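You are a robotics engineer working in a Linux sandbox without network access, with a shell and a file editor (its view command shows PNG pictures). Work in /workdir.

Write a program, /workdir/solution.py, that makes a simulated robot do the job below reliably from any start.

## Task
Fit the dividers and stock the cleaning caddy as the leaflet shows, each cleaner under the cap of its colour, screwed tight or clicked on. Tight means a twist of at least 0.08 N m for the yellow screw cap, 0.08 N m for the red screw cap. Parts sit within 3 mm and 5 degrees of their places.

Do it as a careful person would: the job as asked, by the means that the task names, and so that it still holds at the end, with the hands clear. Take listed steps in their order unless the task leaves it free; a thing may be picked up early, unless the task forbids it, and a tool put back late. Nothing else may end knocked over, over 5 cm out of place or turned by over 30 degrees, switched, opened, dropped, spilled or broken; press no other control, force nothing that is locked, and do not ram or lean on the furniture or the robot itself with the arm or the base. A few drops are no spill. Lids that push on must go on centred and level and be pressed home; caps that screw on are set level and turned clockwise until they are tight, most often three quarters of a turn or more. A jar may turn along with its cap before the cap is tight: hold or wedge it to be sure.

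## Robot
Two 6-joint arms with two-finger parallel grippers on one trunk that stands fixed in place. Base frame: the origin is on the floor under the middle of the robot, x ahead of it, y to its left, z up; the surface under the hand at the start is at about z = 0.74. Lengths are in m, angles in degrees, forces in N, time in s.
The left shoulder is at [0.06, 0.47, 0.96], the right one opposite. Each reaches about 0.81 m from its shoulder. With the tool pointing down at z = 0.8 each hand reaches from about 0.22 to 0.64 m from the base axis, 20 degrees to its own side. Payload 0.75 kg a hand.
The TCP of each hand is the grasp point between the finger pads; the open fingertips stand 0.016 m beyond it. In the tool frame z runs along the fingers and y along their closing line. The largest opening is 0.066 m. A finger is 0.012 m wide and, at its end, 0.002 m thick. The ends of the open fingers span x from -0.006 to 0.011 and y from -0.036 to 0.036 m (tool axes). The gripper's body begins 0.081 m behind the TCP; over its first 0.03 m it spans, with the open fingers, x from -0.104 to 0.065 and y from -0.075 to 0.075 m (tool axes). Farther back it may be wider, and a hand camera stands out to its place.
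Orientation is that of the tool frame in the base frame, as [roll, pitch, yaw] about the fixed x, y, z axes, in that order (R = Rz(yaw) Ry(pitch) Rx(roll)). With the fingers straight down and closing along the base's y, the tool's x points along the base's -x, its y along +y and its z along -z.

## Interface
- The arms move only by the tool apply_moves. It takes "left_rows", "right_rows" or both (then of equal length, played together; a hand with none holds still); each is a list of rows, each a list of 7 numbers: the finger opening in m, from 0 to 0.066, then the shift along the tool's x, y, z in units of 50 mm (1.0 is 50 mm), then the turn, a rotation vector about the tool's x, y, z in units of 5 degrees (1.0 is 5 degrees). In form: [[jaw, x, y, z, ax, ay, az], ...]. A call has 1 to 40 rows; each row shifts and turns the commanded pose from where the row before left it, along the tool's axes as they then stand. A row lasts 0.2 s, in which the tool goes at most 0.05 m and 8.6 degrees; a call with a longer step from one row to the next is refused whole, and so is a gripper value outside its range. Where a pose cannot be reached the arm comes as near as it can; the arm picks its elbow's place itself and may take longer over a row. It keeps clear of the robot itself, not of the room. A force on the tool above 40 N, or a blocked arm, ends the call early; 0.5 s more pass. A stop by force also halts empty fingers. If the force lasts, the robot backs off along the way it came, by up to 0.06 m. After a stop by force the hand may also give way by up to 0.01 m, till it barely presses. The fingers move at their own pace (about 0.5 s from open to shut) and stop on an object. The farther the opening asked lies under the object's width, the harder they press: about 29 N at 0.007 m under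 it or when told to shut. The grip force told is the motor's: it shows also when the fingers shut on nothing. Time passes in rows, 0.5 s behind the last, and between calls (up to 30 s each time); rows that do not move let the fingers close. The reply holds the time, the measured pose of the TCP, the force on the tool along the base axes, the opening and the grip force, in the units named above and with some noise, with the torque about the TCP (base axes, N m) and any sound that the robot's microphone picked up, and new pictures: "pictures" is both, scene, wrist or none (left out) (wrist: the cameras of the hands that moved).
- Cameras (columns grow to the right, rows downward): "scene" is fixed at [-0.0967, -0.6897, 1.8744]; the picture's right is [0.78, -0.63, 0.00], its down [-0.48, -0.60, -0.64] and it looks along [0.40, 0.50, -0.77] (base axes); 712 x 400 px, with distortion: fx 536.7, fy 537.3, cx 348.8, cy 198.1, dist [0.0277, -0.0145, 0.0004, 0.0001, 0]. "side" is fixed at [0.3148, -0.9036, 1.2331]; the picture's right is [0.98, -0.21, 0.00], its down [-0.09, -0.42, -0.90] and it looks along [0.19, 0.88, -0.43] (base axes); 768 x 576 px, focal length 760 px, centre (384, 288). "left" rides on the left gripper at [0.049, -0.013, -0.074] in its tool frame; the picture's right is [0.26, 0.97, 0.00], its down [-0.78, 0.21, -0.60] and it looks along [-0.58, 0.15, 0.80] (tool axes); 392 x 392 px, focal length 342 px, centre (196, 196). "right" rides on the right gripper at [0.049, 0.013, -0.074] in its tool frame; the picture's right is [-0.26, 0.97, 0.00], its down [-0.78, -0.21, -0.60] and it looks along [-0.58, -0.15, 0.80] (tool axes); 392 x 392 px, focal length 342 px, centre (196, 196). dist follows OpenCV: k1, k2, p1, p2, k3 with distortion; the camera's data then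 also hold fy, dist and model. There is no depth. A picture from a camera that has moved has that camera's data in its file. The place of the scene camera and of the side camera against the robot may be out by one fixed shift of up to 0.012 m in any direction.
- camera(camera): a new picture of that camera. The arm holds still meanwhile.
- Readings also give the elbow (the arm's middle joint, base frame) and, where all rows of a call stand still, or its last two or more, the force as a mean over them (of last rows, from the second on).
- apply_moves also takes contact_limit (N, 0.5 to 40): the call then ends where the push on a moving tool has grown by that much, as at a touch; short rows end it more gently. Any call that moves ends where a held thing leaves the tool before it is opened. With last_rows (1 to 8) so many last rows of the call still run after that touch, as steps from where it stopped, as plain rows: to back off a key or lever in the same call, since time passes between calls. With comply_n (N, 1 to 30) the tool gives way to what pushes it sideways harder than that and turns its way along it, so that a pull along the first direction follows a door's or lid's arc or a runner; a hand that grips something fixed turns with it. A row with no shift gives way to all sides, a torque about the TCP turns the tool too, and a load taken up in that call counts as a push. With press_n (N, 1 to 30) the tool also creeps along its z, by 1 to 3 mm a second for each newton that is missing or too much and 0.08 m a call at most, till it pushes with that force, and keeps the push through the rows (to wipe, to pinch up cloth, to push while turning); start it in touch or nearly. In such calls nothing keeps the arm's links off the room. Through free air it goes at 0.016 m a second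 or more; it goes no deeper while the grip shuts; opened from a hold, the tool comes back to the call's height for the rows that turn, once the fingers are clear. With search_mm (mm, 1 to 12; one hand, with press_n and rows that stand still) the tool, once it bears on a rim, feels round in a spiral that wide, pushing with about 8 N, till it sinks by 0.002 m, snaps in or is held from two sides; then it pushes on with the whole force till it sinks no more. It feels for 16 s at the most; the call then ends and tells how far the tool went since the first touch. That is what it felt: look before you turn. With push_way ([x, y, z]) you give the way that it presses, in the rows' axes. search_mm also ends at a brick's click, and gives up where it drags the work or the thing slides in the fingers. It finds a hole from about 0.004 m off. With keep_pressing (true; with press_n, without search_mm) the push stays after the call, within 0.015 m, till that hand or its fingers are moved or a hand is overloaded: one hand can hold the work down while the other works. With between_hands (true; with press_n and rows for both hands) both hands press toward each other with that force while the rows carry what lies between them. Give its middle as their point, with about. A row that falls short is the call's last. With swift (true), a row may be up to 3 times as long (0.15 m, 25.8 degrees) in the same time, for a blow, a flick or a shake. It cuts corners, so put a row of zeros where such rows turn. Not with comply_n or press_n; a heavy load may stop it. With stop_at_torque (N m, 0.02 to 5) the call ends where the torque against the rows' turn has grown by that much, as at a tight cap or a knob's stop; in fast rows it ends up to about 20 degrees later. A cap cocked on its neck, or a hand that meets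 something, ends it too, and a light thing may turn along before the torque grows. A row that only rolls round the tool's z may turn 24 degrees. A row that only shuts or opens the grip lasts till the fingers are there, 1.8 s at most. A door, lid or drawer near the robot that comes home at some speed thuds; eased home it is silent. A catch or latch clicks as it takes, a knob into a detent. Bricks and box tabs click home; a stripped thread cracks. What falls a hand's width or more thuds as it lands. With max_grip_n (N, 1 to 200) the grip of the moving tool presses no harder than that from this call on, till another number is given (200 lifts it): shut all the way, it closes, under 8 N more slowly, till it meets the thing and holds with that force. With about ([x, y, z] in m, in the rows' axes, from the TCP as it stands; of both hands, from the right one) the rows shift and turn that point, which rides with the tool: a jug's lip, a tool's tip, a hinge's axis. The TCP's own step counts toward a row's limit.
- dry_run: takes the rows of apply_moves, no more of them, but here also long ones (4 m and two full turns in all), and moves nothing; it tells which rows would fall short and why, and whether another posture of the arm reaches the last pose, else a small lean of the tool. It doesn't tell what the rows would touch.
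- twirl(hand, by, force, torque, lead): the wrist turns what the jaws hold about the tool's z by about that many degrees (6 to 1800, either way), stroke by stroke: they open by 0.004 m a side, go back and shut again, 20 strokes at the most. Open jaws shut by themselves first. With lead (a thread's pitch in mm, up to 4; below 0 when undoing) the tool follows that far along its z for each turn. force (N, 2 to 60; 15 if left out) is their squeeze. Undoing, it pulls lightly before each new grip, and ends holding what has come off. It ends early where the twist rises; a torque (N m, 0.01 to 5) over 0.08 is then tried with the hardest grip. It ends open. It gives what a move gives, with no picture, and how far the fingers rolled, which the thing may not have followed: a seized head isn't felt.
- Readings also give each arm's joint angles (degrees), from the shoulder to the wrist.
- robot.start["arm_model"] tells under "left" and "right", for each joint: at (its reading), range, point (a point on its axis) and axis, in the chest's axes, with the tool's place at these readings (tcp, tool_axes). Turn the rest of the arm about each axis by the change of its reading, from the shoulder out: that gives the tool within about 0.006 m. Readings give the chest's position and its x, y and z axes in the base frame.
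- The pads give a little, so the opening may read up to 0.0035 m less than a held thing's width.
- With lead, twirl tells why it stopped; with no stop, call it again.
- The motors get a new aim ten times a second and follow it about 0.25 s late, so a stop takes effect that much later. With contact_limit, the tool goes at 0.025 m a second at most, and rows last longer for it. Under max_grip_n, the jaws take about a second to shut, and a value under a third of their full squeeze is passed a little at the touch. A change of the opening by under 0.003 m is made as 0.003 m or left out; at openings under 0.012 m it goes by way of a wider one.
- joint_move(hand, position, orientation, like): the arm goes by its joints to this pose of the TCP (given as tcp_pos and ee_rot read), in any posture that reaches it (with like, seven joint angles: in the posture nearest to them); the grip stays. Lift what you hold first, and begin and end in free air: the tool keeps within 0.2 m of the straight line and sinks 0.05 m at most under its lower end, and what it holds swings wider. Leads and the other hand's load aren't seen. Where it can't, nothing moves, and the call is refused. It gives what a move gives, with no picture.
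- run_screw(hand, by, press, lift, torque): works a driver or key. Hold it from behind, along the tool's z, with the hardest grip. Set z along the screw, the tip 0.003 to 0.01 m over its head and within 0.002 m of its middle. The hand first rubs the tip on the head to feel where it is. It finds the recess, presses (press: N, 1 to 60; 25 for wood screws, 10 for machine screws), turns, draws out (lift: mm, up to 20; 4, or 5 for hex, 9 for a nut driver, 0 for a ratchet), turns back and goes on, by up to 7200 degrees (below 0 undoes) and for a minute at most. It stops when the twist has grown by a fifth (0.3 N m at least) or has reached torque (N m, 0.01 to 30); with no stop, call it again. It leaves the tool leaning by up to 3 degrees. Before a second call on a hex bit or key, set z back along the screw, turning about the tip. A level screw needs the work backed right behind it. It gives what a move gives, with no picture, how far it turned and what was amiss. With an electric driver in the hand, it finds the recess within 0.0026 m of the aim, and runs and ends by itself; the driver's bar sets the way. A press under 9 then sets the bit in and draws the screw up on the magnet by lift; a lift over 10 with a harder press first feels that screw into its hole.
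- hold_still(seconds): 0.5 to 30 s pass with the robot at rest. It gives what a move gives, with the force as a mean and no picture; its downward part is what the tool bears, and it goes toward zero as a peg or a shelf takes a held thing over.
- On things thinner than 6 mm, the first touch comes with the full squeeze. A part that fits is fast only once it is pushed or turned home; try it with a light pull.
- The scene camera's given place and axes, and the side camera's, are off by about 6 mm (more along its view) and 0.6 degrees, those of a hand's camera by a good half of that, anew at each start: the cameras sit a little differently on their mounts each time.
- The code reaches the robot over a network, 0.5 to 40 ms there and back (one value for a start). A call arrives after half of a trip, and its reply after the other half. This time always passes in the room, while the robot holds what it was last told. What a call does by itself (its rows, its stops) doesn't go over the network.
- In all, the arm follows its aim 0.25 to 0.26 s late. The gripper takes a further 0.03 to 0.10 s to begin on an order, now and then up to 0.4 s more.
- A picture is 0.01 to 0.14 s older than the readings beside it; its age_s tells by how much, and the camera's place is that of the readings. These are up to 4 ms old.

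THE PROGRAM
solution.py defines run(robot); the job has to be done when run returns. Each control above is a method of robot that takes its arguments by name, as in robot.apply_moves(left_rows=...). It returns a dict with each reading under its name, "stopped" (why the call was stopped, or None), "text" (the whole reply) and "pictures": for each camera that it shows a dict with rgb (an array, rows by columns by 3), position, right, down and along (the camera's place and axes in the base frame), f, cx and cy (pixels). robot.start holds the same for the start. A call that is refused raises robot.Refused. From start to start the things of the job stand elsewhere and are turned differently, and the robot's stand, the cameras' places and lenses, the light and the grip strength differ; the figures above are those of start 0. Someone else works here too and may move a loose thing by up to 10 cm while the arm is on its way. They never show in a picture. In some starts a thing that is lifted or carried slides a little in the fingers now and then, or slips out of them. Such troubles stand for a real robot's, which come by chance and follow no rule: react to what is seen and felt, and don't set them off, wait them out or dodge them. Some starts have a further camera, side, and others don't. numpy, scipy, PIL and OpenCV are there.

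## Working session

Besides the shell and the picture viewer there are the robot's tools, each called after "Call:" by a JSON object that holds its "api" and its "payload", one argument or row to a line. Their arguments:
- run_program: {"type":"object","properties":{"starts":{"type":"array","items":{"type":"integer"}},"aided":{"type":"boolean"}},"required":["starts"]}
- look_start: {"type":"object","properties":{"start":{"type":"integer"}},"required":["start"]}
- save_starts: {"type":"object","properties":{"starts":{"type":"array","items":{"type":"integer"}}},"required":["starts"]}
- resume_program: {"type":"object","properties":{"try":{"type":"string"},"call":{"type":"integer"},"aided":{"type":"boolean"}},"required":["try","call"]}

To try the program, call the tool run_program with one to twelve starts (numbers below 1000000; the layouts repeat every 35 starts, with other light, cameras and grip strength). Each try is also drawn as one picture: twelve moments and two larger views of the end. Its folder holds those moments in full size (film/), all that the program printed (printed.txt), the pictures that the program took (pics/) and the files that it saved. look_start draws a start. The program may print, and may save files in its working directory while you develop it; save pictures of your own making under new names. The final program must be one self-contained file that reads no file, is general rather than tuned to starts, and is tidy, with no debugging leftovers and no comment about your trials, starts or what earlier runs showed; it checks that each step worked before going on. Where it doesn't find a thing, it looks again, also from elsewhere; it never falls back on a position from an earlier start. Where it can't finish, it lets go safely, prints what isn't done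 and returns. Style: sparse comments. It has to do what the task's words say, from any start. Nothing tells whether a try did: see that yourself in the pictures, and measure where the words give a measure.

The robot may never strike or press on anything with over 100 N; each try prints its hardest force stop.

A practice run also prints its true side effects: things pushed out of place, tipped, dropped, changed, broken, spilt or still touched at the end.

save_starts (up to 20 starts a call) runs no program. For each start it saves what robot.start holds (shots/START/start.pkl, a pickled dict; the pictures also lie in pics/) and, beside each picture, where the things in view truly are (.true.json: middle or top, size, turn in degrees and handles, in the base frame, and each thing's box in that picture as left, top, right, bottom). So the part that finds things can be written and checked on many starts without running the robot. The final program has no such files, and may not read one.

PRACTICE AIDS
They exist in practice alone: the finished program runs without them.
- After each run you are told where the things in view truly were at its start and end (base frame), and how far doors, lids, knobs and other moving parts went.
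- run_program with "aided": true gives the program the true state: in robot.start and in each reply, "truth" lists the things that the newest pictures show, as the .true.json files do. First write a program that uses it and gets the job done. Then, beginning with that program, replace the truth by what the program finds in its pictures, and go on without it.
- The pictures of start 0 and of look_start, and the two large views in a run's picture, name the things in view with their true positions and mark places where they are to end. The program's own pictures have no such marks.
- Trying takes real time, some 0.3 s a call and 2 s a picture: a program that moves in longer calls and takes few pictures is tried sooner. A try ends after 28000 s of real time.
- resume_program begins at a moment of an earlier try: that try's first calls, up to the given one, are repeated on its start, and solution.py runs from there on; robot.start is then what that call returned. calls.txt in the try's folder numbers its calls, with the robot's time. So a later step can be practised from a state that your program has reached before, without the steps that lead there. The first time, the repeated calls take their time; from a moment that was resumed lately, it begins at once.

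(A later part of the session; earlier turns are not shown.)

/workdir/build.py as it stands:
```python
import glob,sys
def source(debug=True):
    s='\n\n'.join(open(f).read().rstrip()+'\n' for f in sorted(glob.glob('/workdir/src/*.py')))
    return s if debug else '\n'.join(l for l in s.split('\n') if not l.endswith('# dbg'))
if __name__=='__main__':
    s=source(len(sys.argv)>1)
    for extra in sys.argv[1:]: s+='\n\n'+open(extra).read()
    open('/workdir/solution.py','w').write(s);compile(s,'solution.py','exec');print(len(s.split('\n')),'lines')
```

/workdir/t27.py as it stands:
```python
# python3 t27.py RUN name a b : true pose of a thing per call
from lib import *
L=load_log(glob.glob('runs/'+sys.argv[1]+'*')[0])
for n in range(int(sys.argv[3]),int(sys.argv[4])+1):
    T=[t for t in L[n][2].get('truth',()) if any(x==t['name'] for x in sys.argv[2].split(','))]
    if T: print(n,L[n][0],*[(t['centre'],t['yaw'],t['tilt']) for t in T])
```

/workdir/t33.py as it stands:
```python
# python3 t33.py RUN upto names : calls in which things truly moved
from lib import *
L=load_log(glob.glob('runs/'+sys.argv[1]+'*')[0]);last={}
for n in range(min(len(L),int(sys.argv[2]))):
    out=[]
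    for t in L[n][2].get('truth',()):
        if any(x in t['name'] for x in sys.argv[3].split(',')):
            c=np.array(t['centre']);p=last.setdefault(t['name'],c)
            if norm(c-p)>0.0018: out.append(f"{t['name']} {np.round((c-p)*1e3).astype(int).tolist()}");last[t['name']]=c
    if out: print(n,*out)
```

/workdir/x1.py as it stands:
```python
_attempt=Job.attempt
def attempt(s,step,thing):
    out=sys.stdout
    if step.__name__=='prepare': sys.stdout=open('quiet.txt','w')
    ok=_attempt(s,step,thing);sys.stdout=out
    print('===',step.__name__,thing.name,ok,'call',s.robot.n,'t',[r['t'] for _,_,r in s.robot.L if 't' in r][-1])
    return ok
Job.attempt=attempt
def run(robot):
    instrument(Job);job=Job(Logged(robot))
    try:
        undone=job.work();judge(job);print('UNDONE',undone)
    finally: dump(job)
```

```bash
cd /workdir && cat src/j_place.py src/k_caps.py
```

```text
class Placing(Handling):
    """One hand brings a part to its seat while the other one watches."""

    def __init__(self, robot):
        super().__init__(robot)
        self.sides = []

    def host(self, part):
        return self.cleaners[self.caps.index(part)] if part in self.caps else self.caddy

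    def seats(self, part):
        """The poses that a part may take on its host, each with a cost."""
        if part is self.dividers[0]:
            return [(0, standing(0, 0, CADDY_FLOOR, yaw)) for yaw in (0, np.pi)]
        if part in self.dividers:
            side = 1 if part is self.dividers[1] else -1
            return [(0, standing(side * CELL[0] / 2, 0, CADDY_FLOOR, yaw)) for yaw in (np.pi / 2, -np.pi / 2)]
        yaw = heading(part.where()) - heading(self.host(part).where())
        if part in self.caps:
            return [(0.05 * abs(turn), standing(0, 0, CAP_SEATS[self.host(part).kind], yaw + turn * DEG))
                    for turn in range(-90, 91, 15)]
        _, _, column, row = STOCK[self.cleaners.index(part)]
        if part.kind == "bottle":
            yaw -= wrap(yaw, np.pi / 2)
        return [(100 * abs(turn), standing(column * CELL[0], row * CELL[1], CADDY_FLOOR, yaw + turn * np.pi / 2))
                for turn in (0, 1, -1)]

    def off(self, part, seat):
        return gap(self.host(part).where() @ seat, part.where())

    def over(self, arm, height):
        """The tool's pose that holds its load this high over its seat."""
        return self.holding(arm, self.host(arm.held).where() @ raised(arm.held.seat, height))

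    @staticmethod
    def sight(origin, points, screens):
        distance, pieces = np.linalg.norm(points - origin, axis=1), []
        for solids, T in screens:
            T = frame(-origin) @ T
            pieces += [(None, solid, T) for solid in solids]
        return (cast(pieces, (points - origin) / distance[:, None])[1] > distance).mean()

    def post(self, worker, part, target, works, passes=()):
        """Send the free hand to where its camera has a good sight of the other one's work, from a fresh side."""
        eye, tool = self.other(worker), works[0]
        watched = {thing: tool @ inv(worker.where()) @ thing.where() for thing in self.load_of(worker)} or {part: part.where()}
        if part in self.caps:
            watched[self.host(part)] = self.host(part).where()
        points = np.vstack([carry(T, skin(solid, 0.015)) for thing, T in watched.items() for solid in thing.solids])
        points = points[points[:, 2] > points[:, 2].max() - 0.045]
        points = points[::1 + len(points) // 80]
        foot = carry(watched.get(self.caddy, self.caddy.where()), MM * np.array(block((-104, 0, 104), (-69, 69), (0, 62))))
        screens = [(finger_shapes(round(worker.width, 4), False) + GRIPPER, tool), ([ROBOT_STAND], np.eye(4))]
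        near = [(thing.solids, thing.where()) for thing in self.known()
                if thing not in watched and norm(thing.centre() - target) < 0.16]
        options = []
        for cost, T in self.vantages(eye, target, self.bearing(eye, target), 12 * DEG, 0.25, 90):
            lens = carry(T, eye.camera.pose[:3, 3])
            side = (lens - target) / norm(lens - target)
            stale = max([ramp(side @ used, 0.7, 0.95) for used in self.sides[-2:]], default=0)
            edge_on = max(0, 0.5 - abs(watched[part][:3, 1] @ side)) if part in self.dividers else 0
            flat = max(0, (0.35 if part in self.caps else 0.55) - side[2])
            seen = self.sight(lens, points, screens + near) + 0.6 * self.sight(lens, foot, screens)
            remote = 2 * max(0, norm(lens - target) - 0.25) + 0.4 * ramp(lens[0], 0.19, 0.04)
            options.append((0.0015 * cost + 0.4 * stale + edge_on + 1.5 * flat + remote - seen, T))
        eye.jaw = OPEN
        self.travel(eye, self.first_clear(eye, sorted(options, key=lambda option: option[0]), works, passes))
        side = eye.camera.where()[:3, 3] - target
        self.sides.append(side / norm(side))
        print('   post az %.0f dip %.0f dist %.2f'%(np.arctan2(side[1],side[0])/DEG,np.arcsin(self.sides[-1][2])/DEG,norm(side)))  # dbg

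    def watch(self, part):
        """Both cameras look at a part and its host; a host that is out of their sight is trusted."""
        host = self.host(part)
        arms = self.arms[::-1] if part.parent in self.cleaners else self.arms  # a cap's height shows best from aside
        seen = [self.look(arm, [self.caddy, host, part]) for arm in arms]
        found = {thing for shares in seen for thing, share in shares.items()
                 if share > (FAIR_FIT if thing.parent in self.arms else GOOD_FIT)}
        found |= {thing.parent for thing in found - {part}}
        for thing in (host, part):
            if thing not in found and (thing is part or any(thing in shares for shares in seen)):
                raise Trouble(f"the {thing.name} is not seen where it should be")

    def take(self, arm, part, lift, rise):
        """Pick a part up, unless it is in the hand already, by a grip that also suits its seat."""
        if arm.held is None:
            T = self.host(part).where()
            grip, place = self.choose(arm, part, [(cost, T @ seat) for cost, seat in self.seats(part)], lift, rise)
            print('grip',part.name,grip.point/MM,'cost %.0f'%grip.cost,Rotation.from_matrix((part.where()@grip.tool)[:3,:3]).as_euler('xyz',degrees=True))  # dbg
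            part.seat = inv(T) @ place
            self.pick(arm, part, grip, lift)

    def bring(self, arm, rise, sweep=()):
        part, tool = arm.held, self.over(arm, 0)
        target = carry(self.host(part).where() @ part.seat, UP * (0 if part in self.caps else 0.06))
        self.post(arm, part, target, [tool, raised(tool, rise), *sweep], [*map(arm.reached, self.way_to(arm, self.over(arm, rise)))])
        self.travel(arm, self.over(arm, rise))

    def line_up(self, arm, height, within):
        """Look and correct until the load hangs this high over its seat."""
        part = arm.held
        for k in range(5):
            self.watch(part)
            off = self.off(part, raised(part.seat, height))
            print('   off',off/U)  # dbg
            if off[2] < 5 * MM and norm(off[:2]) < within * (1 + k / 5) and norm(off[3:]) < (1.5 + k) * DEG:
                return
            self.move(arm, self.over(arm, height), pace=SLOW)
            self.settle(arm, self.over(arm, height), part.pose[:3, 3], within, 2)
        raise Trouble(f"the {part.name} does not come over its place")

    def set_down(self, arm):
        cleaner = arm.held
        for k in range(4):
            if k:
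                self.move(arm, self.over(arm, 0.007), pace=0.004)
                cleaner.slide(1, spread(0.6, 1, 0.1 if self.cap_on(cleaner) else 0.4, 0.3))
            self.line_up(arm, 0.007, 3 * MM)
            self.move(arm, self.over(arm, 0.5 * MM), pace=0.004, free=False)
            print('   down',self.off(cleaner,cleaner.seat)/U)  # dbg
            if norm(self.off(cleaner, cleaner.seat)[:2]) < (1.3 + 0.25 * k) * MM:
                break
        self.caddy.loosen(spread(1, 0, 0, 0.5))
        self.let_go(arm, self.caddy, 0.06)
        self.stand(cleaner, CADDY_FLOOR, spread(2, 0.3, 0.2, 3))
        self.watch(cleaner)
STROKE = 100 * DEG
TWIST = 0.15
PUSHES = (14, 21, 28, 33)


class Capping(Placing):
    """Screwing and clicking caps on, with the left hand."""

    def sweep(self, cap, centre):
        """The tool's poses through that stroke about a screw cap which leaves the open fingers the most room."""
        options = []
        for yaw in np.radians(np.arange(-180, 180, 10)):
            poses = [frame(centre, pointing(yaw - turn)) for turn in np.linspace(0, STROKE, 7)]
            joints = [self.left.joints(T, 3 * DEG) for T in poses]
            if all(q is not None for q in joints) and np.abs(np.diff(joints, axis=0)).max() < 1:
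                room = min(self.room(carry(T, hand_skin(OPEN)), [cap, self.host(cap)]) for T in poses)
                options.append((min(room, 0.012) - 0.002 * abs(joints[3][5]), poses))
        if not options:
            raise Trouble(f"the {cap.name} is out of reach")
        return max(options, key=lambda option: option[0])[1]

    def set_on(self, cap):
        """Lower a cap until it rests on its cleaner; the hand still holds it."""
        arm, cleaner, sweep = self.left, self.host(cap), ()
        rest, above = CAP_RESTS[cleaner.kind] - CAP_SEATS[cleaner.kind], cleaner.height - CAP_SEATS[cleaner.kind]
        self.take(arm, cap, above + 0.012, above + 0.015)
        if cap.kind == "screw cap":
            sweep = self.sweep(cap, self.over(arm, rest)[:3, 3])
            cap.seat = standing(*cap.seat[:3, 3], heading(inv(cleaner.where()) @ sweep[0] @ cap.pose))
        self.bring(arm, above + 0.015, sweep)
        self.line_up(arm, above + 0.006, 1.3 * MM)
        self.move(arm, self.over(arm, rest - 0.002), pace=0.003, free=False)
        cleaner.loosen(spread(1, 0, 0.5, 1))
        cap.slide(0.3)
        self.watch(cap)
        off = self.off(cap, raised(cap.seat, rest))
        print('   set on',off/U); tr(self,cap.paint)  # dbg
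        if norm(off[:2]) > 3 * MM or off[2] > 4.5 * MM or norm(off[3:5]) > 5 * DEG:
            raise Trouble(f"the {cap.name} does not sit level on the {cleaner.name}")

    def leave_on(self, cap, height):
        """The fingers have let go: the cap is taken to lie on its cleaner, which may have been shifted."""
        self.left.held = None
        cap.put(standing(0, 0, height), spread(0.7, 2.5, 1.5, 0), self.host(cap))
        self.host(cap).hand_to(self.caddy)
        self.stand(self.host(cap), CADDY_FLOOR, spread(3, 0.3, 0.2, 12 if cap.kind == "screw cap" else 1))
        self.caddy.loosen(spread(1, 0, 0, 0.5))

    def sits(self, cap, height):
        """Whether a cap lies level on its cleaner, no higher than this; in doubt it is looked at from other sides."""
        for k in range(3):
            if k:
                cap.loosen(spread(1, 3, 2, 0))
                self.post(self.left, cap, cap.centre(), [self.left.where()])
            self.watch(cap)
            off = self.off(cap, standing(0, 0, height))
            print('   sits',off/U); tr(self,cap.paint)  # dbg
            if norm(off[:2]) < 3 * MM and off[2] < 3 * MM and norm(off[3:5]) < 5 * DEG:
                return True
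        return False

    def fasten(self, cap):
        cap.put(standing(0, 0, CAP_SEATS[self.host(cap).kind]), spread(0.3, 0.4, 0.3, 0), self.host(cap))
        cap.fast = True

    def click_on(self, cap):
        arm, cleaner = self.left, self.host(cap)
        if cap.parent is not cleaner or not self.sits(cap, CAP_RESTS[cleaner.kind]):
            self.heard = ""
            self.set_on(cap)
            self.let_go(arm, cleaner, 0.035)
            self.leave_on(cap, CAP_RESTS[cleaner.kind])
            if not self.sits(cap, CAP_RESTS[cleaner.kind]):
                raise Trouble(f"the {cap.name} lies askew")
        if "snap" not in self.heard:
            self.press(arm, cap.top(), PUSHES, "snap")
            self.leave_on(cap, CAP_SEATS[cleaner.kind])
        if not self.sits(cap, CAP_SEATS[cleaner.kind]) or "snap" not in self.heard:
            raise Trouble(f"the {cap.name} does not click on")
        self.fasten(cap)

    def straddle(self, cap):
        """Bring the open fingers down on both sides of a screw cap that lies on its bottle."""
        arm = self.left
        tool, arm.jaw = self.sweep(cap, cap.top() + UP * (PAD[2] - 0.3 * cap.height))[0], 2 * cap.half[0] + 0.016
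        self.travel(arm, self.drawn_in(arm, raised(tool, 0.03)))
        self.move(arm, tool, pace=SLOW)

    def screw_on(self, cap):
        """Turn the cap stroke by stroke; it is tight when the bottle, wedged in its cell, stops three in a row."""
        arm, bottle, stops = self.left, self.host(cap), 0
        if cap.parent is bottle:
            self.straddle(cap)
        else:
            self.set_on(cap)
        start = raised(arm.where(), -0.002)
        self.leave_on(cap, CAP_SEATS["bottle"] + 0.002)
        for stroke in range(16):
            if stroke:
                arm.jaw = 2 * cap.half[0] + 0.014
                self.move(arm, start, free=False)
            reply = self.call("twirl", hand=arm.name, by=STROKE / DEG, force=15, torque=TWIST, lead=3)
            arm.jaw = min(arm.width, OPEN)
            self.take_aim(arm)
            stops = stops + 1 if "torque asked" in (reply["stopped"] or "") else 0
            if stops == 3:
                break
        self.move(arm, self.drawn_in(arm, raised(arm.where(), 0.04)), pace=0.015)
        self.jaws(arm, OPEN)
        ran_down = stops == 3 and stroke > 7
        if not self.sits(cap, (CAP_RESTS if ran_down else CAP_SEATS)["bottle"]):
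            self.unscrew(cap)
            raise Trouble(f"the {cap.name} did not take the thread")
        if stops < 3:
            raise Trouble(f"the {cap.name} is not tight yet")
        self.fasten(cap)

    def unscrew(self, cap):
        arm = self.left
        self.straddle(cap)
        self.call("twirl", hand=arm.name, by=-900, force=20, lead=-3)
        if arm.width < 2 * cap.half[0] + 0.003:
            arm.jaw, arm.held, arm.gripped = 0, cap, arm.width
            cap.put(frame(PAD * UP + UP * 0.7 * cap.height, pointing(0)), spread(2, 3, 2, 0), arm)
        else:
            arm.jaw = min(arm.width, OPEN)
        self.take_aim(arm)
```

```bash
cd /workdir && rm -rf src_031 && cp -r src src_031 && python3 build.py devrun.py x1.py
```

```text
2172 lines
```

Call:
{"api": "run_program", "payload": {
  "starts": [47,55],
  "aided": true
}}

```text
start 47: the program ran to its end; ended at 1180 s after 764 calls; force stops 0; side effects: none; picture: runs/031_start47/film.png
truly, at the start (base frame, m): cleaning caddy middle [0.482, -0.072, 0.771], turned 162.0 degrees; long divider middle [0.668, 0.17, 0.772], turned -90.0 degrees; short divider middle [0.628, 0.17, 0.772], turned -90.0 degrees; short divider middle [0.588, 0.17, 0.772], turned -90.0 degrees; yellow bottle middle [0.492, -0.455, 0.8], turned -90.0 degrees; blue can middle [0.492, -0.295, 0.807], turned -90.0 degrees; orange can middle [0.588, -0.375, 0.807], turned -90.0 degrees; green shaker middle [0.588, -0.455, 0.792], turned -90.0 degrees; purple shaker middle [0.588, -0.295, 0.792], turned -90.0 degrees; red bottle middle [0.492, -0.375, 0.8], turned -90.0 degrees; yellow screw cap middle [0.448, 0.17, 0.753], turned -90.0 degrees; blue spray cap middle [0.526, 0.092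, 0.76], turned -90.0 degrees; orange spray cap middle [0.448, 0.248, 0.76], turned -90.0 degrees; green shaker lid middle [0.526, 0.17, 0.751], turned -90.0 degrees; purple shaker lid middle [0.448, 0.092, 0.751], turned -90.0 degrees; red screw cap middle [0.526, 0.248, 0.753], turned -90.0 degrees
truly, at the end (base frame, m): cleaning caddy middle [0.304, 0.038, 0.771], turned -90.0 degrees; long divider middle [0.305, 0.039, 0.772], turned -90.0 degrees; short divider middle [0.305, 0.004, 0.772], turned -180.0 degrees; short divider middle [0.304, 0.073, 0.772], turned 180.0 degrees; yellow bottle middle [0.338, 0.108, 0.8], turned -90.0 degrees; blue can middle [0.339, 0.039, 0.807], turned -88.0 degrees; orange can middle [0.338, -0.03, 0.807], turned -93.0 degrees; green shaker middle [0.269, 0.109, 0.792], turned -90.0 degrees; purple shaker middle [0.27, 0.039, 0.792], turned -93.0 degrees; red bottle middle [0.27, -0.031, 0.8], turned -90.0 degrees; yellow screw cap middle [0.338, 0.108, 0.852], turned -72.0 degrees; blue spray cap middle [0.339, 0.039, 0.86], turned -89.0 degrees; orange spray cap middle [0.338, -0.03, 0.86], turned -94.0 degrees; green shaker lid middle [0.269, 0.109, 0.838], turned -88.0 degrees; purple shaker lid middle [0.27, 0.039, 0.838], turned -89.0 degrees; red screw cap middle [0.27, -0.031, 0.852], turned -4.0 degrees
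:1.00 green_cap:0.93 blue_cap:1.00 purple_cap:0.94 red_cap:1.00 orange_cap:0.87 yellow_bot:0.83 red_bottle:0.97 caddy:0.91 blue_can:1.00 orange_can:0.88 long_divid:0.64
[755] 1169s 9  l [0.2945, 0.3299, 1.0046] w0.0659 g0.0 F[3.6, -2.4, 0.5]  
[756] 1171s 10  r [0.281, -0.0686, 0.9744] w0.0659 g0.0 F[-2.4, -4.2, -0.4]  
   [757] right sees orange_cap:0.77 blue_cap:1.00 purple_cap:0.73 yellow_cap:0.95 green_cap:0.94 red_bottle:0.90 yellow_bot:0.79 orange_can:0.83 blue_can:0.82 purple_sha:0.64 green_shak:0.78 caddy:0.35
[758] 1174s 9  r [0.2185, 0.0033, 0.9761] w0.0659 g0.2 F[-2.8, -5.4, -0.8]  
   [759] right sees purple_cap:0.91 orange_cap:1.00 blue_cap:0.95 green_cap:0.95 red_bottle:0.96 yellow_bot:0.77 orange_can:0.82 caddy:0.49 long_divid:0.67
   END off yellow bottle [ -0.20  -0.00   0.39  -0.71  -0.32  -0.33]
   END off blue can [ -0.53   0.86  -0.05   0.15   0.16   0.00]
   END off orange can [ -1.25   1.19  -0.30  -0.11   0.15   0.00]
   END off green shaker [ -0.74   0.95  -0.15  -0.02  -0.05  -0.00]
   END off purple shaker [  0.13   0.84   0.02   0.15  -0.11  -0.00]
   END off red bottle [ -0.18  -0.39   0.75  -0.15  -0.14  -0.14]
=== inspect caddy True call 759 t 1174.3
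[760] 1176s 1  l [0.2956, 0.3315, 0.9988] w0.0659 g0.1 F[-0.2, -0.2, 1.7]  
[761] 1180s 18  r [0.296, -0.3287, 1.005] w0.0659 g0.0 F[3.8, 1.3, 0.6]  
JUDGE caddy [0.304, 0.038, 0.771] -90.0 est [  0.31   0.04   0.77] -90.14792512407136
JUDGE  long divider       [ -1.00   1.00  32.00] yaw 0 tilt 0 foot 4
JUDGE  short divider      [ 34.00   1.00  32.00] yaw -90 tilt 0 foot 4
JUDGE  short divider      [-35.00   0.00  32.00] yaw -90 tilt 0 foot 4
JUDGE  yellow bottle      [-70.00  34.00  60.00] yaw 0 tilt 0 foot 4
JUDGE  blue can           [ -1.00  35.00  67.00] yaw 2 tilt 0 foot 4
JUDGE  orange can         [ 68.00  34.00  67.00] yaw -3 tilt 0 foot 4
JUDGE  green shaker       [-71.00 -35.00  52.00] yaw 0 tilt 0 foot 4
JUDGE  purple shaker      [ -1.00 -34.00  52.00] yaw -3 tilt 0 foot 4
JUDGE  red bottle         [ 69.00 -34.00  60.00] yaw 0 tilt 0 foot 4
JUDGE  yellow screw cap   [-70.00  34.00 112.00] yaw 18 tilt 0 foot 102
JUDGE  blue spray cap     [ -1.00  35.00 120.00] yaw 1 tilt 0 foot 104
JUDGE  orange spray cap   [ 68.00  34.00 120.00] yaw -4 tilt 0 foot 104
JUDGE  green shaker lid   [-71.00 -35.00  98.00] yaw 2 tilt 0 foot 90
JUDGE  purple shaker lid  [ -1.00 -34.00  98.00] yaw 1 tilt 0 foot 90
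JUDGE  red screw cap      [ 69.00 -34.00 112.00] yaw 86 tilt 0 foot 102
UNDONE []

start 55: the program ran to its end; ended at 1053 s after 625 calls; force stops 0; side effects: none; picture: runs/031_start55/film.png
truly, at the start (base frame, m): cleaning caddy middle [0.548, -0.123, 0.771], turned -16.0 degrees; long divider middle [0.668, 0.12, 0.772], turned -90.0 degrees; short divider middle [0.628, 0.12, 0.772], turned -90.0 degrees; short divider middle [0.588, 0.12, 0.772], turned -90.0 degrees; yellow bottle middle [0.477, -0.502, 0.8], turned -91.0 degrees; blue can middle [0.479, -0.342, 0.807], turned -91.0 degrees; orange can middle [0.574, -0.423, 0.807], turned -91.0 degrees; green shaker middle [0.572, -0.503, 0.792], turned -91.0 degrees; purple shaker middle [0.575, -0.343, 0.792], turned -91.0 degrees; red bottle middle [0.478, -0.422, 0.8], turned -91.0 degrees; yellow screw cap middle [0.456, 0.111, 0.753], turned 73.0 degrees; blue spray cap middle [0.526, 0.042, 0.76], turned -90.0 degrees; orange spray cap middle [0.448, 0.198, 0.76], turned -90.0 degrees; green shaker lid middle [0.526, 0.12, 0.751], turned -90.0 degrees; purple shaker lid middle [0.448, 0.042, 0.751], turned -90.0 degrees; red screw cap middle [0.526, 0.198, 0.753], turned -90.0 degrees
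truly, at the end (base frame, m): cleaning caddy middle [0.307, 0.031, 0.771], turned -90.0 degrees; long divider middle [0.307, 0.031, 0.772], turned -90.0 degrees; short divider middle [0.307, -0.003, 0.772], turned -180.0 degrees; short divider middle [0.307, 0.065, 0.772], turned 180.0 degrees; yellow bottle middle [0.341, 0.101, 0.8], turned -91.0 degrees; blue can middle [0.342, 0.032, 0.807], turned -92.0 degrees; orange can middle [0.341, -0.037, 0.807], turned -91.0 degrees; green shaker middle [0.272, 0.101, 0.792], turned -89.0 degrees; purple shaker middle [0.273, 0.032, 0.792], turned -92.0 degrees; red bottle middle [0.273, -0.037, 0.8], turned -90.0 degrees; yellow screw cap middle [0.341, 0.101, 0.852], turned 100.0 degrees; blue spray cap middle [0.342, 0.032, 0.86], turned -89.0 degrees; orange spray cap middle [0.341, -0.037, 0.86], turned -89.0 degrees; green shaker lid middle [0.272, 0.101, 0.838], turned -88.0 degrees; purple shaker lid middle [0.273, 0.032, 0.838], turned -89.0 degrees; red screw cap middle [0.273, -0.037, 0.852], turned 21.0 degrees
blue_cap:0.95 purple_cap:0.94 red_cap:1.00 orange_cap:0.97 yellow_bot:0.71 red_bottle:0.90 caddy:0.85 blue_can:0.75 orange_can:0.83
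[616] 1043s 9  l [0.3014, 0.3279, 1.0052] w0.0658 g0.0 F[2.8, -1.4, 0.8]  
[617] 1045s 4  r [0.2834, -0.0776, 0.9764] w0.0656 g0.1 F[-1.8, -3.8, -0.9]  
   [618] right sees orange_cap:0.97 blue_cap:1.00 purple_cap:0.97 yellow_cap:1.00 green_cap:1.00 red_bottle:0.90 yellow_bot:0.68 caddy:0.63 orange_can:0.88 blue_can:0.75 long_divid:0.79
[619] 1048s 9  r [0.2198, -0.0045, 0.9782] w0.0656 g0.0 F[-2.1, -5.1, -1.1]  
   [620] right sees purple_cap:0.95 orange_cap:0.97 blue_cap:0.91 green_cap:0.95 yellow_cap:1.00 red_bottle:0.84 yellow_bot:0.92 orange_can:0.83 caddy:0.58 short_divi:0.77 long_divid:0.65 short_divi:0.76
   END off yellow bottle [  0.17   0.10   0.50   0.02   0.02  -0.75]
   END off blue can [  0.22  -1.33  -0.02  -0.60   0.13  -0.00]
   END off orange can [  0.05  -0.68  -0.00  -0.66  -0.05  -0.00]
   END off green shaker [  0.37   0.63  -0.03  -0.05   0.00  -0.00]
   END off purple shaker [  0.68   0.83   0.04   0.01  -0.04   0.00]
   END off red bottle [  0.60   1.06   0.18   0.12   0.13  -0.33]
=== inspect caddy True call 620 t 1047.5
[621] 1049s 1  l [0.3029, 0.3275, 1.001] w0.0658 g0.0 F[-2.2, 1.0, -2.4]  
[622] 1053s 17  r [0.3007, -0.3288, 1.005] w0.0656 g0.1 F[2.7, 1.9, 1.0]  
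JUDGE caddy [0.307, 0.031, 0.771] -90.0 est [  0.31   0.03   0.77] -89.98827556557153
JUDGE  long divider       [  0.00   0.00  32.00] yaw 0 tilt 0 foot 4
JUDGE  short divider      [ 34.00   0.00  32.00] yaw -90 tilt 0 foot 4
JUDGE  short divider      [-34.00   0.00  32.00] yaw -90 tilt 0 foot 4
JUDGE  yellow bottle      [-70.00  34.00  60.00] yaw -1 tilt 0 foot 4
JUDGE  blue can           [ -1.00  35.00  67.00] yaw -2 tilt 0 foot 4
JUDGE  orange can         [ 68.00  34.00  67.00] yaw -1 tilt 0 foot 4
JUDGE  green shaker       [-70.00 -35.00  52.00] yaw 1 tilt 0 foot 4
JUDGE  purple shaker      [ -1.00 -34.00  52.00] yaw -2 tilt 0 foot 4
JUDGE  red bottle         [ 68.00 -34.00  60.00] yaw 0 tilt 0 foot 4
JUDGE  yellow screw cap   [-70.00  34.00 112.00] yaw -170 tilt 0 foot 102
JUDGE  blue spray cap     [ -1.00  35.00 120.00] yaw 1 tilt 0 foot 104
JUDGE  orange spray cap   [ 68.00  34.00 120.00] yaw 1 tilt 0 foot 104
JUDGE  green shaker lid   [-70.00 -35.00  98.00] yaw 2 tilt 0 foot 90
JUDGE  purple shaker lid  [ -1.00 -34.00  98.00] yaw 1 tilt 0 foot 90
JUDGE  red screw cap      [ 68.00 -34.00 112.00] yaw 111 tilt 0 foot 102
UNDONE []
```

```bash
cd /workdir && cat g.sh s.sh && for r in 031_start47 031_start55; do echo == $r; grep -E "^===|trouble|slipped|refit|stopped" runs/$r/printed.txt | cut -c1-150; done
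```

```text
#!/bin/bash
grep -E "^===.*False|trouble|slipped|meet|heard|stopped|UNDONE|Error|${2:-xxxx}" runs/$1*/printed.txt | cut -c1-${3:-200}
#!/bin/bash
# s.sh RUN from to [width]
awk -v a=$2 -v b=$3 'match($0,/^ *\[[0-9]+\]/){s=substr($0,RSTART,RLENGTH);gsub(/[^0-9]/,"",s);n=s+0} n>=a&&n<=b' runs/$1*/printed.txt | grep -v "^        miss\|joint_move" | sed 's/  */ /g' | cut -c1-${4:-170}
== 031_start47
=== prepare caddy True call 12 t 10.2
=== fetch_caddy caddy True call 31 t 60.2
=== fit_divider long divider True call 71 t 109.7
trouble: the short divider 1 does not go down
=== fit_divider short divider 1 True call 121 t 177.2
=== fit_divider short divider 2 True call 150 t 215.8
=== stock yellow bottle True call 182 t 259.6
[188] 270s 3  r [0.4924, -0.2916, 0.8795] w0.0104 g29.5 F[-0.6, -0.1, -0.1] stopped in row 3 (right hand): the held thing left the tool; the commanded
trouble: stopped on the way: stopped in row 3 (right hand): the held thing left the tool; the commanded pose is now the measured one
the blue can slipped out
=== stock blue can True call 225 t 312.4
[231] 324s 3  r [0.5918, -0.3694, 0.8793] w0.0104 g29.0 F[2.0, 0.4, 0.2] stopped in row 3 (right hand): the held thing left the tool; the commanded po
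trouble: stopped on the way: stopped in row 3 (right hand): the held thing left the tool; the commanded pose is now the measured one
the orange can slipped out
=== stock orange can True call 268 t 366.9
=== stock green shaker True call 298 t 408.6
=== stock purple shaker True call 329 t 453.5
=== stock red bottle True call 361 t 502.2
=== screw_on yellow cap True call 413 t 658.3
=== centre yellow bottle True call 433 t 682.0
=== click_on blue cap True call 466 t 721.3
=== centre blue can True call 466 t 721.3
=== click_on orange cap True call 501 t 764.6
=== centre orange can True call 501 t 764.6
=== click_on green cap True call 533 t 803.5
=== centre green shaker True call 562 t 833.1
=== click_on purple cap True call 598 t 874.0
=== centre purple shaker True call 614 t 892.5
=== screw_on red cap True call 665 t 1056.9
=== centre red bottle True call 681 t 1079.2
=== inspect caddy True call 759 t 1174.3
== 031_start55
=== prepare caddy True call 12 t 8.5
=== fetch_caddy caddy True call 48 t 74.5
   refit caddy 0.46 -> 0.90 [  5.41   5.72   5.38   0.06  -0.34   0.21]
=== fit_divider long divider True call 91 t 136.2
=== fit_divider short divider 1 True call 119 t 170.2
=== fit_divider short divider 2 True call 146 t 204.8
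=== stock yellow bottle True call 174 t 243.7
=== stock blue can True call 199 t 285.4
=== stock orange can True call 223 t 319.9
=== stock green shaker True call 248 t 357.2
   refit caddy 0.29 -> 0.71 [ -0.31  -0.03  -0.14  -0.81  -0.72   0.08]
=== stock purple shaker True call 272 t 394.8
   refit caddy 0.39 -> 0.64 [  0.03  -0.64  -1.17  -0.43   0.12   0.03]
   refit caddy 0.11 -> 0.71 [  1.15  -2.03  -1.27  -0.12   0.51   0.13]
   refit caddy 0.36 -> 0.77 [  1.48   0.19  -0.01  -0.53   0.67   0.64]
=== stock red bottle True call 300 t 437.4
=== screw_on yellow cap True call 356 t 621.2
=== centre yellow bottle True call 373 t 643.3
=== click_on blue cap True call 410 t 684.7
=== centre blue can True call 410 t 684.7
=== click_on orange cap True call 441 t 717.2
=== centre orange can True call 441 t 717.2
=== click_on green cap True call 472 t 753.5
   refit caddy 0.46 -> 0.72 [  1.33   0.30   2.37  -1.10  -0.11  -0.06]
   refit caddy 0.37 -> 0.63 [  1.42  -0.64   2.19  -0.42  -0.27  -0.21]
=== centre green shaker True call 492 t 773.3
=== click_on purple cap True call 526 t 821.2
=== centre purple shaker True call 543 t 843.2
=== screw_on red cap True call 595 t 1012.1
=== centre red bottle True call 611 t 1033.7
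=== inspect caddy True call 620 t 1047.5
```

```bash
cd /workdir && ./s.sh 031_start47 182 200 200; echo ......; ./s.sh 031_start47 226 240 200; python3 t27.py 031_start47 "blue can" 183 200
```

```text
 [182] right sees yellow_cap:0.96 orange_cap:1.00 red_cap:1.00 yellow_bot:0.78
 END off yellow bottle [ 1.21 -1.05 0.49 0.05 0.18 1.42]
=== stock yellow bottle True call 182 t 259.6
grip blue can [ 0.00 0.00 88.00] cost 7 [-179.95 4.85 -150.00]
[183] 265s 19 r [0.4949, -0.2969, 0.913] w0.0659 g0.0 F[-4.3, -1.1, -1.0] 
 [184] right sees red_bottle:0.97 blue_can:0.72 orange_can:1.00 purple_sha:0.88
[185] 266s 3 r [0.4909, -0.2922, 0.8963] w0.0659 g0.1 F[1.0, 0.3, 2.2] 
[186] 268s 7 r [0.4912, -0.2935, 0.8414] w0.0659 g0.2 F[1.0, -0.4, 1.5] 
[187] 269s 1 r [0.4913, -0.2936, 0.8409] w0.049 g28.7 F[-0.2, 0.0, 2.2] 
[188] 270s 3 r [0.4924, -0.2916, 0.8795] w0.0104 g29.5 F[-0.6, -0.1, -0.1] stopped in row 3 (right hand): the held thing left the tool; the commanded pose is now the measured one ['stopped in row 3 (r
trouble: stopped on the way: stopped in row 3 (right hand): the held thing left the tool; the commanded pose is now the measured one
 TRUE blue can [0.49, -0.294, 0.807] yaw=-88.0 tilt=0 foot_top_z=[0.744, 0.87]
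 TRUE blue spray cap [0.519, 0.092, 0.76] yaw=-90.0 tilt=0 foot_top_z=[0.744, 0.776]
[190] 271s 1 l [0.2062, 0.2322, 0.8999] w0.0655 g0.0 F[0.2, -1.8, 0.2] 
[191] 272s 3 l [0.2057, 0.2305, 0.9367] w0.0655 g0.0 F[0.0, -0.8, -1.6] 
[193] 274s 1 l [0.2059, 0.2303, 0.9371] w0.0655 g0.0 F[0.1, -1.4, -0.6] 
the blue can slipped out
[194] 275s 1 r [0.4925, -0.2916, 0.8795] w0.0212 g0.1 F[0.4, 0.8, 0.0] 
[195] 276s 5 r [0.4944, -0.2901, 0.9504] w0.0212 g0.0 F[2.2, 0.8, -1.9] 
[197] 278s 1 r [0.4941, -0.2902, 0.9506] w0.0659 g0.0 F[-3.6, -1.4, -1.3] 
[198] 281s 10 r [0.1962, -0.0578, 1.0174] w0.0659 g0.1 F[-2.0, -5.2, -1.0] 
 [199] right sees purple_cap:0.94 yellow_cap:1.00 blue_cap:0.95 orange_cap:1.00 green_cap:0.93 red_cap:1.00 yellow_bot:0.80 caddy:0.49 short_divi:0.74 long_divid:0.97 short_divi:0.68
[200] 284s 10 r [0.3486, -0.2984, 1.0214] w0.0659 g0.0 F[3.4, 2.1, 1.0] 
......
[226] 318s 18 r [0.5908, -0.3788, 0.9097] w0.0659 g0.1 F[-6.0, -1.4, -0.9] 
 [227] right sees orange_can:0.80 green_shak:0.96 purple_sha:0.88
[228] 319s 3 r [0.5882, -0.3724, 0.8929] w0.0659 g0.1 F[0.3, 0.1, 0.6] 
[229] 321s 7 r [0.5892, -0.3728, 0.8391] w0.0659 g0.0 F[0.8, 0.4, 2.3] 
[230] 322s 1 r [0.5892, -0.3733, 0.8385] w0.049 g29.1 F[-3.5, -1.0, 3.5] 
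[231] 324s 3 r [0.5918, -0.3694, 0.8793] w0.0104 g29.0 F[2.0, 0.4, 0.2] stopped in row 3 (right hand): the held thing left the tool; the commanded pose is now the measured one ['stopped in row 3 (righ
trouble: stopped on the way: stopped in row 3 (right hand): the held thing left the tool; the commanded pose is now the measured one
 TRUE orange can [0.588, -0.373, 0.807] yaw=-89.0 tilt=0 foot_top_z=[0.744, 0.87]
 TRUE orange spray cap [0.443, 0.247, 0.76] yaw=-89.0 tilt=0 foot_top_z=[0.744, 0.776]
[233] 325s 1 l [0.4905, 0.1982, 0.9933] w0.0655 g0.1 F[2.5, -1.2, 1.1] 
[234] 326s 3 l [0.4912, 0.1978, 1.0145] w0.0655 g0.0 F[-6.8, 2.9, -2.4] 
[236] 328s 1 l [0.491, 0.1983, 1.0164] w0.0655 g0.1 F[0.5, -0.1, 0.5] 
the orange can slipped out
[237] 328s 1 r [0.5918, -0.3688, 0.879] w0.0212 g0.0 F[1.3, 0.3, -0.8] 
[238] 330s 5 r [0.5931, -0.3665, 0.95] w0.0212 g0.0 F[1.5, 1.3, -2.1] 
[240] 332s 1 r [0.5937, -0.3645, 0.9496] w0.0659 g0.0 F[0.1, 0.3, -0.5] 
183 apply_moves ([0.492, -0.295, 0.807], -90.0, 0)
184 camera ([0.492, -0.295, 0.807], -90.0, 0)
185 apply_moves ([0.492, -0.295, 0.807], -90.0, 0)
186 apply_moves ([0.492, -0.295, 0.807], -90.0, 0)
187 apply_moves ([0.491, -0.294, 0.807], -90.0, 0)
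188 apply_moves ([0.49, -0.294, 0.807], -88.0, 0)
189 camera ([0.49, -0.294, 0.807], -88.0, 0)
190 apply_moves ([0.49, -0.294, 0.807], -88.0, 0)
191 apply_moves ([0.49, -0.294, 0.807], -88.0, 0)
192 joint_move ([0.49, -0.294, 0.807], -88.0, 0)
193 apply_moves ([0.49, -0.294, 0.807], -88.0, 0)
194 apply_moves ([0.49, -0.294, 0.807], -88.0, 0)
195 apply_moves ([0.49, -0.294, 0.807], -88.0, 0)
196 joint_move ([0.49, -0.294, 0.807], -88.0, 0)
197 apply_moves ([0.49, -0.294, 0.807], -88.0, 0)
198 apply_moves ([0.49, -0.294, 0.807], -88.0, 0)
199 camera ([0.49, -0.294, 0.807], -88.0, 0)
200 apply_moves ([0.49, -0.294, 0.807], -88.0, 0)
```

```bash
cd /workdir && ./s.sh 031_start47 72 121 190
```

```text
[72] 113s 9 l [0.6307, 0.1949, 0.8433] w0.0659 g0.1 F[-7.1, 3.6, 0.1] 
 [73] left sees purple_sha:0.85 blue_can:0.81 orange_can:0.75 short_divi:0.72 short_divi:0.78
[74] 114s 3 l [0.626, 0.1975, 0.8257] w0.0202 g0.0 F[8.5, -3.0, -1.6] 
[75] 116s 4 l [0.624, 0.1983, 0.7961] w0.0202 g0.0 F[1.0, -0.7, 1.3] 
[76] 117s 1 l [0.6198, 0.1981, 0.7927] w0.0079 g0.0 F[9.7, -3.2, -2.9] 
[77] 118s 1 l [0.6195, 0.1984, 0.7926] w0.0018 g28.8 F[9.6, -3.9, -0.6] 
[78] 119s 3 l [0.6193, 0.1987, 0.8326] w0.0018 g29.2 F[1.3, -0.2, -3.0] 
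[79] 121s 4 r [0.2752, -0.1626, 0.9069] w0.0659 g0.0 F[1.2, 0.4, 1.8] 
 post az -97 dip 32 dist 0.29
[80] 126s 21 l [0.317, 0.0044, 0.8709] w0.0018 g29.0 F[-4.4, 6.0, 0.4] 
 [81] left sees caddy:1.00 short_divi:0.82 long_divid:0.81
 [82] right sees caddy:0.79 short_divi:0.98 long_divid:0.92
 off [ -1.84 0.69 4.90 0.82 -0.27 -0.64]
[83] 128s 1 l [0.319, 0.0069, 0.8612] w0.0018 g29.0 F[5.6, -7.5, -0.2] 
[84] 129s 5 l [0.319, 0.0067, 0.8618] w0.0018 g29.0 F[1.9, -2.1, 1.2] 
[85] 131s 5 l [0.3192, 0.0062, 0.866] w0.0018 g28.8 F[0.7, -0.1, 1.7] 
 [86] left sees caddy:1.00 short_divi:0.97 long_divid:0.86
 [87] right sees caddy:0.82 short_divi:0.97 long_divid:0.97
 off [ 0.42 2.06 -0.19 0.74 -0.30 -0.13]
[88] 136s 21 l [0.3233, 0.0059, 0.8421] w0.0018 g29.0 F[5.4, -7.9, 3.3] 
 [89] left sees short_divi:0.93 long_divid:0.85
 [90] right sees caddy:0.71 short_divi:0.92 long_divid:0.96
 off [ -3.87 -0.06 51.07 -0.40 6.18 -1.26]
trouble: the short divider 1 does not go down
 TRUE short divider [0.303, 0.003, 0.823] yaw=179.0 tilt=7 foot_top_z=[0.787, 0.858]
 TRUE short divider [0.582, 0.172, 0.772] yaw=-89.0 tilt=0 foot_top_z=[0.744, 0.8]
[92] 138s 4 l [0.3221, 0.0077, 0.9027] w0.0018 g29.4 F[3.9, -4.3, -1.7] 
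[94] 139s 1 r [0.2738, -0.1625, 0.9062] w0.0659 g0.1 F[0.6, -0.1, 1.0] 
[95] 140s 3 r [0.2728, -0.1618, 0.9396] w0.0659 g0.0 F[1.0, 0.7, -3.1] 
[97] 142s 1 r [0.2718, -0.1623, 0.9382] w0.0659 g0.1 F[1.4, 1.2, 0.7] 
[98] 150s 38 l [0.2925, 0.3287, 1.0051] w0.0018 g28.6 F[3.1, -1.4, 0.4] 
[99] 152s 6 r [0.1973, -0.0619, 1.0123] w0.0659 g0.1 F[-1.7, -4.5, -1.4] 
 [100] right sees purple_cap:0.94 yellow_cap:1.00 blue_cap:1.00 orange_cap:1.00 green_cap:0.93 red_cap:1.00 caddy:0.73 long_divid:0.99 short_divi:0.92
[101] 156s 8 r [0.2804, -0.1611, 0.9072] w0.0659 g0.1 F[0.2, 1.2, 2.6] 
 post az -97 dip 32 dist 0.29
[102] 163s 32 l [0.3225, 0.0055, 0.8711] w0.0018 g29.1 F[-3.8, 5.4, -0.3] 
 [103] left sees caddy:1.00 short_divi:0.97 long_divid:0.91
 [104] right sees caddy:0.78 short_divi:0.97 long_divid:0.97
 off [ 0.31 -0.97 6.26 0.32 0.55 0.02]
[105] 164s 1 l [0.3212, 0.0078, 0.8627] w0.0018 g28.9 F[4.2, -6.6, -1.1] 
 [106] left sees caddy:1.00 short_divi:1.00 long_divid:0.87
 [107] right sees caddy:0.88 short_divi:0.97 long_divid:0.91
 off [ -0.86 1.78 -2.14 0.67 0.64 0.06]
[108] 169s 20 l [0.3212, 0.0071, 0.835] w0.0018 g29.1 F[5.6, -7.5, -1.7] 
 [109] left sees short_divi:1.00 long_divid:0.94
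 [110] right sees caddy:0.79 short_divi:0.96 long_divid:0.83
 off [ -0.91 0.44 42.52 -0.06 0.20 0.15]
[111] 171s 6 l [0.3217, 0.0074, 0.8141] w0.0018 g28.8 F[0.3, -1.4, 1.2] 
 [112] left sees short_divi:1.00 long_divid:0.92
 [113] right sees caddy:0.80 short_divi:0.95 long_divid:0.86
 off [ -0.34 0.46 21.47 0.13 0.09 -0.12]
[114] 173s 5 l [0.3219, 0.008, 0.7968] w0.0018 g29.0 F[0.8, -1.4, 1.3] 
 [115] left sees short_divi:0.77 long_divid:0.81
 [116] right sees caddy:0.79 short_divi:0.80 long_divid:0.86
 off [ -0.28 0.46 3.66 0.15 0.19 -0.21]
[117] 175s 1 l [0.3219, 0.008, 0.7966] w0.013 g0.0 F[1.0, -1.1, 1.0] 
[118] 176s 4 l [0.3229, 0.0072, 0.8497] w0.013 g0.1 F[0.8, -1.0, -2.3] 
[119] 177s 1 l [0.3232, 0.0068, 0.8516] w0.0659 g0.1 F[0.2, 0.5, -2.7] 
 [120] left sees caddy:0.97 short_divi:0.83 long_divid:0.85
 [121] right sees yellow_cap:1.00 caddy:0.85 short_divi:0.96 long_divid:0.91
 END off [ -0.74 0.40 -0.27 0.25 0.66 -0.38]
=== fit_divider short divider 1 True call 121 t 177.2
grip short divider 2 [ 32.00 0.00 45.00] cost 4 [179.94 -0.12 -90.10]
```

```bash
cd /workdir && ./s.sh 031_start47 665 760 150 | grep -v sees | grep -v "^\[" ; python3 t33.py 031_start47 760 "can,bottle,shaker" | tail -60
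```

```text
 post az -51 dip 31 dist 0.32
 off [ 1.81 -1.64 -1.43 -0.37 -0.30 0.24]
 down [ -0.60 -0.42 0.37 -0.19 0.09 0.34]
 END off red bottle [ -0.58 -0.13 0.13 0.01 0.02 -0.20]
=== centre red bottle True call 681 t 1079.2
 END off yellow bottle [ -0.43 -0.08 0.37 -0.73 -0.29 -0.39]
 END off blue can [ -0.98 0.84 -0.07 0.16 0.20 0.00]
 END off orange can [ -1.09 1.80 0.02 0.06 0.40 0.00]
 END off green shaker [ -1.06 0.99 -0.11 -0.05 0.03 0.00]
 END off purple shaker [ -0.05 0.92 0.02 0.09 -0.15 -0.00]
 END off red bottle [ -0.73 -0.06 0.41 -0.02 -0.01 -0.28]
 END off orange can [ -1.09 1.80 0.02 0.06 0.40 0.00]
grip orange can [ 0.00 0.00 122.24] cost 0 [-179.73 -0.35 120.00]
 post az -102 dip 31 dist 0.29
 off [ 0.99 -1.18 5.68 -0.41 0.07 0.41]
 off [ -0.77 3.99 -2.01 0.63 -0.00 -0.02]
 off [ -2.99 1.70 -0.07 0.41 0.37 0.37]
 down [ -1.01 1.64 0.30 0.30 -0.01 0.24]
 off [ -0.47 0.07 1.83 -0.13 0.02 0.39]
 down [ -0.76 1.33 0.33 0.19 0.12 -0.09]
 END off orange can [ -1.42 2.83 0.23 0.04 0.08 0.00]
grip orange can [ 0.00 0.00 122.41] cost 0 [180.00 -0.18 120.00]
 post az -44 dip 41 dist 0.37
 off [ -0.43 0.90 -2.37 0.05 0.30 0.30]
 down [ 0.46 1.85 -0.52 0.12 0.06 0.10]
 off [ -0.73 1.83 -2.64 0.20 0.29 0.45]
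 down [ 0.16 2.16 -0.42 0.21 -0.04 0.16]
 off [ -0.76 1.93 -2.16 0.18 0.21 0.33]
 down [ -0.70 2.81 -0.23 0.33 0.22 0.09]
 off [ -1.88 0.72 -1.13 0.02 0.08 0.45]
 down [ -0.91 0.21 -0.22 0.07 0.13 -0.21]
 END off orange can [ -1.39 1.20 -0.28 -0.06 0.06 0.00]
 END off yellow bottle [ -0.20 -0.00 0.39 -0.71 -0.32 -0.33]
 END off blue can [ -0.53 0.86 -0.05 0.15 0.16 0.00]
 END off orange can [ -1.25 1.19 -0.30 -0.11 0.15 0.00]
 END off green shaker [ -0.74 0.95 -0.15 -0.02 -0.05 -0.00]
 END off purple shaker [ 0.13 0.84 0.02 0.15 -0.11 -0.00]
 END off red bottle [ -0.18 -0.39 0.75 -0.15 -0.14 -0.14]
=== inspect caddy True call 759 t 1174.3
345 red bottle [-1, 0, -33]
348 red bottle [2, 2, -4]
349 red bottle [-1, -1, 5]
352 red bottle [-3, 0, -6]
353 red bottle [2, -1, 7]
356 red bottle [-2, -1, -8]
383 yellow bottle [3, -1, -1]
395 yellow bottle [-2, 2, 0]
404 green shaker [2, 0, 0]
419 yellow bottle [1, -2, 5]
421 yellow bottle [-2, 2, 1]
424 yellow bottle [0, 0, -6]
425 yellow bottle [1, -2, 7]
428 yellow bottle [-1, 2, -7]
507 green shaker lid [-1, -2, 1]
508 green shaker lid [0, 0, 18]
510 green shaker lid [-251, -58, 90]
513 green shaker lid [-1, -1, -8]
516 green shaker lid [0, 0, -13]
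540 green shaker [-2, 1, 7] green shaker lid [-1, 1, 6]
542 green shaker [2, -1, -1] green shaker lid [2, -1, -1]
545 green shaker [0, 0, -6] green shaker lid [0, 0, -6]
546 green shaker [2, -1, 8] green shaker lid [2, -1, 7]
549 green shaker [0, 2, -8] green shaker lid [0, 2, -7]
550 green shaker [0, -2, 8] green shaker lid [0, -2, 7]
553 green shaker [-2, 3, -8] green shaker lid [-2, 3, -7]
554 green shaker [1, -3, 7] green shaker lid [1, -3, 7]
557 green shaker [-1, 1, -7] green shaker lid [-1, 1, -7]
568 purple shaker lid [1, 1, 21]
570 purple shaker lid [-179, -51, 87]
573 purple shaker lid [2, 2, -9]
578 purple shaker lid [1, -2, 3]
581 purple shaker [0, 2, 0] purple shaker lid [-1, 1, -14]
604 purple shaker [0, 0, 6] purple shaker lid [1, 0, 5]
606 purple shaker [2, -4, 1] purple shaker lid [1, -4, 0]
609 purple shaker [0, 1, -7] purple shaker lid [0, 1, -6]
635 red bottle [2, 0, -1]
656 red bottle [0, 2, 0]
670 red bottle [2, 0, 0]
671 red bottle [0, -1, 4]
673 red bottle [0, -2, 1]
676 red bottle [-2, 1, -5]
699 orange can [0, 0, 3]
701 orange can [2, -3, 10]
704 orange can [-2, 3, -12]
705 orange can [-2, 0, -1]
706 orange can [2, 1, 5]
709 orange can [-2, -2, 2]
712 orange can [1, 1, -7]
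713 orange can [1, -1, 9]
716 orange can [-1, 1, -9]
728 orange can [0, 1, 8]
730 orange can [2, -3, -3]
733 orange can [0, 1, -5]
734 orange can [0, 0, 5]
737 orange can [-1, 0, -5]
738 orange can [0, 0, 5]
741 orange can [0, 1, -5]
742 orange can [-1, -2, 6]
745 orange can [0, 0, -6]
```

```bash
cd /workdir && ./s.sh 031_start55 12 50 170
```

```text
[13] 23s 15 l [0.3025, 0.3287, 1.0012] w0.066 g0.0 F[4.0, -2.0, 1.0] 
[14] 26s 9 r [0.5308, -0.1859, 0.843] w0.066 g0.0 F[-5.6, -3.0, 0.2] 
 [15] right sees caddy:0.94
[16] 27s 3 r [0.5248, -0.1847, 0.8255] w0.0299 g0.2 F[1.6, 0.3, 1.4] 
[17] 28s 4 r [0.528, -0.1833, 0.7957] w0.0299 g0.2 F[-5.3, -2.5, 1.0] 
[18] 29s 1 r [0.5282, -0.1833, 0.7958] w0.0026 g32.7 F[-3.8, -1.6, 0.6] 
[19] 30s 3 r [0.525, -0.1854, 0.8181] w0.0026 g33.1 F[0.2, 1.7, -4.6] 
 caddy room 0.00896637641956867
[20] 38s 28 r [0.2551, -0.0244, 0.8471] w0.0026 g32.7 F[-1.6, -4.2, -1.2] 
[21] 43s 20 l [0.4056, 0.0677, 0.9246] w0.066 g0.0 F[-4.2, 6.0, -0.8] 
 post az 40 dip 42 dist 0.25
 [22] left sees caddy:0.96
[23] 45s 6 r [0.2552, -0.0221, 0.8034] w0.0026 g33.0 F[0.0, 1.2, 0.4] 
 [24] left sees caddy:0.93
[25] 46s 2 r [0.2551, -0.0212, 0.7967] w0.0026 g33.1 F[-2.0, -4.4, -0.5] 
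[26] 48s 1 r [0.2559, -0.0204, 0.7972] w0.0134 g0.1 F[-2.8, -3.8, 1.5] 
[27] 49s 4 r [0.2582, -0.0176, 0.8518] w0.0134 g0.0 F[0.7, -0.3, -1.5] 
[28] 50s 1 r [0.2578, -0.0169, 0.8528] w0.066 g0.1 F[-0.4, 0.0, -0.9] 
 [29] left sees caddy:0.95
 [30] right sees caddy:0.97
[31] 55s 23 l [0.3013, 0.3274, 1.0021] w0.066 g0.0 F[2.2, -1.7, 1.3] 
[32] 57s 4 r [0.3862, 0.0284, 0.8437] w0.066 g0.0 F[-3.8, -6.4, -0.5] 
 [33] right sees purple_cap:0.77 caddy:0.94
[34] 58s 3 r [0.382, 0.0285, 0.8193] w0.0299 g0.1 F[4.1, 6.1, -0.4] 
[35] 59s 3 r [0.3835, 0.0305, 0.7987] w0.0299 g0.0 F[-0.2, -0.9, 1.6] 
[36] 60s 1 r [0.3834, 0.0308, 0.7972] w0.0026 g33.7 F[2.6, 4.5, 7.6] 
[37] 61s 3 r [0.3831, 0.0303, 0.8223] w0.0026 g33.2 F[2.6, 1.8, -5.3] 
 caddy room 0.01
[38] 65s 14 r [0.3687, 0.0381, 0.829] w0.0026 g32.8 F[-5.4, -7.1, -2.2] 
[39] 68s 9 l [0.223, 0.1188, 0.9044] w0.066 g0.0 F[-1.6, 3.5, 0.2] 
 post az 131 dip 42 dist 0.25
 [40] left sees caddy:0.63 blue_can:0.88
[41] 70s 4 r [0.3691, 0.033, 0.8028] w0.0026 g33.2 F[1.9, 1.7, -1.2] 
 [42] left sees caddy:0.67 blue_can:0.90
[43] 71s 2 r [0.3693, 0.0333, 0.7971] w0.0026 g32.7 F[4.0, 6.1, 5.8] 
[44] 72s 1 r [0.3682, 0.0326, 0.7929] w0.0134 g0.2 F[2.4, 4.6, 0.1] 
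[45] 73s 4 r [0.3684, 0.034, 0.8459] w0.0134 g0.0 F[0.5, 1.4, -2.1] 
[46] 74s 1 r [0.3695, 0.0346, 0.8533] w0.066 g0.0 F[-1.5, -2.7, -1.4] 
 [47] left sees caddy:0.63 blue_can:0.90
 [48] right sees purple_cap:0.72 caddy:0.97
=== fetch_caddy caddy True call 48 t 74.5
[49] 80s 19 l [0.5843, 0.1348, 0.8345] w0.066 g0.0 F[-7.7, 4.3, 0.9] 
 [50] left sees green_cap:0.82 blue_cap:0.98 purple_sha:0.84 blue_can:0.79 orange_can:0.60 short_divi:0.90 short_divi:0.69 long_divid:0.93 red_bottle:0.76
```

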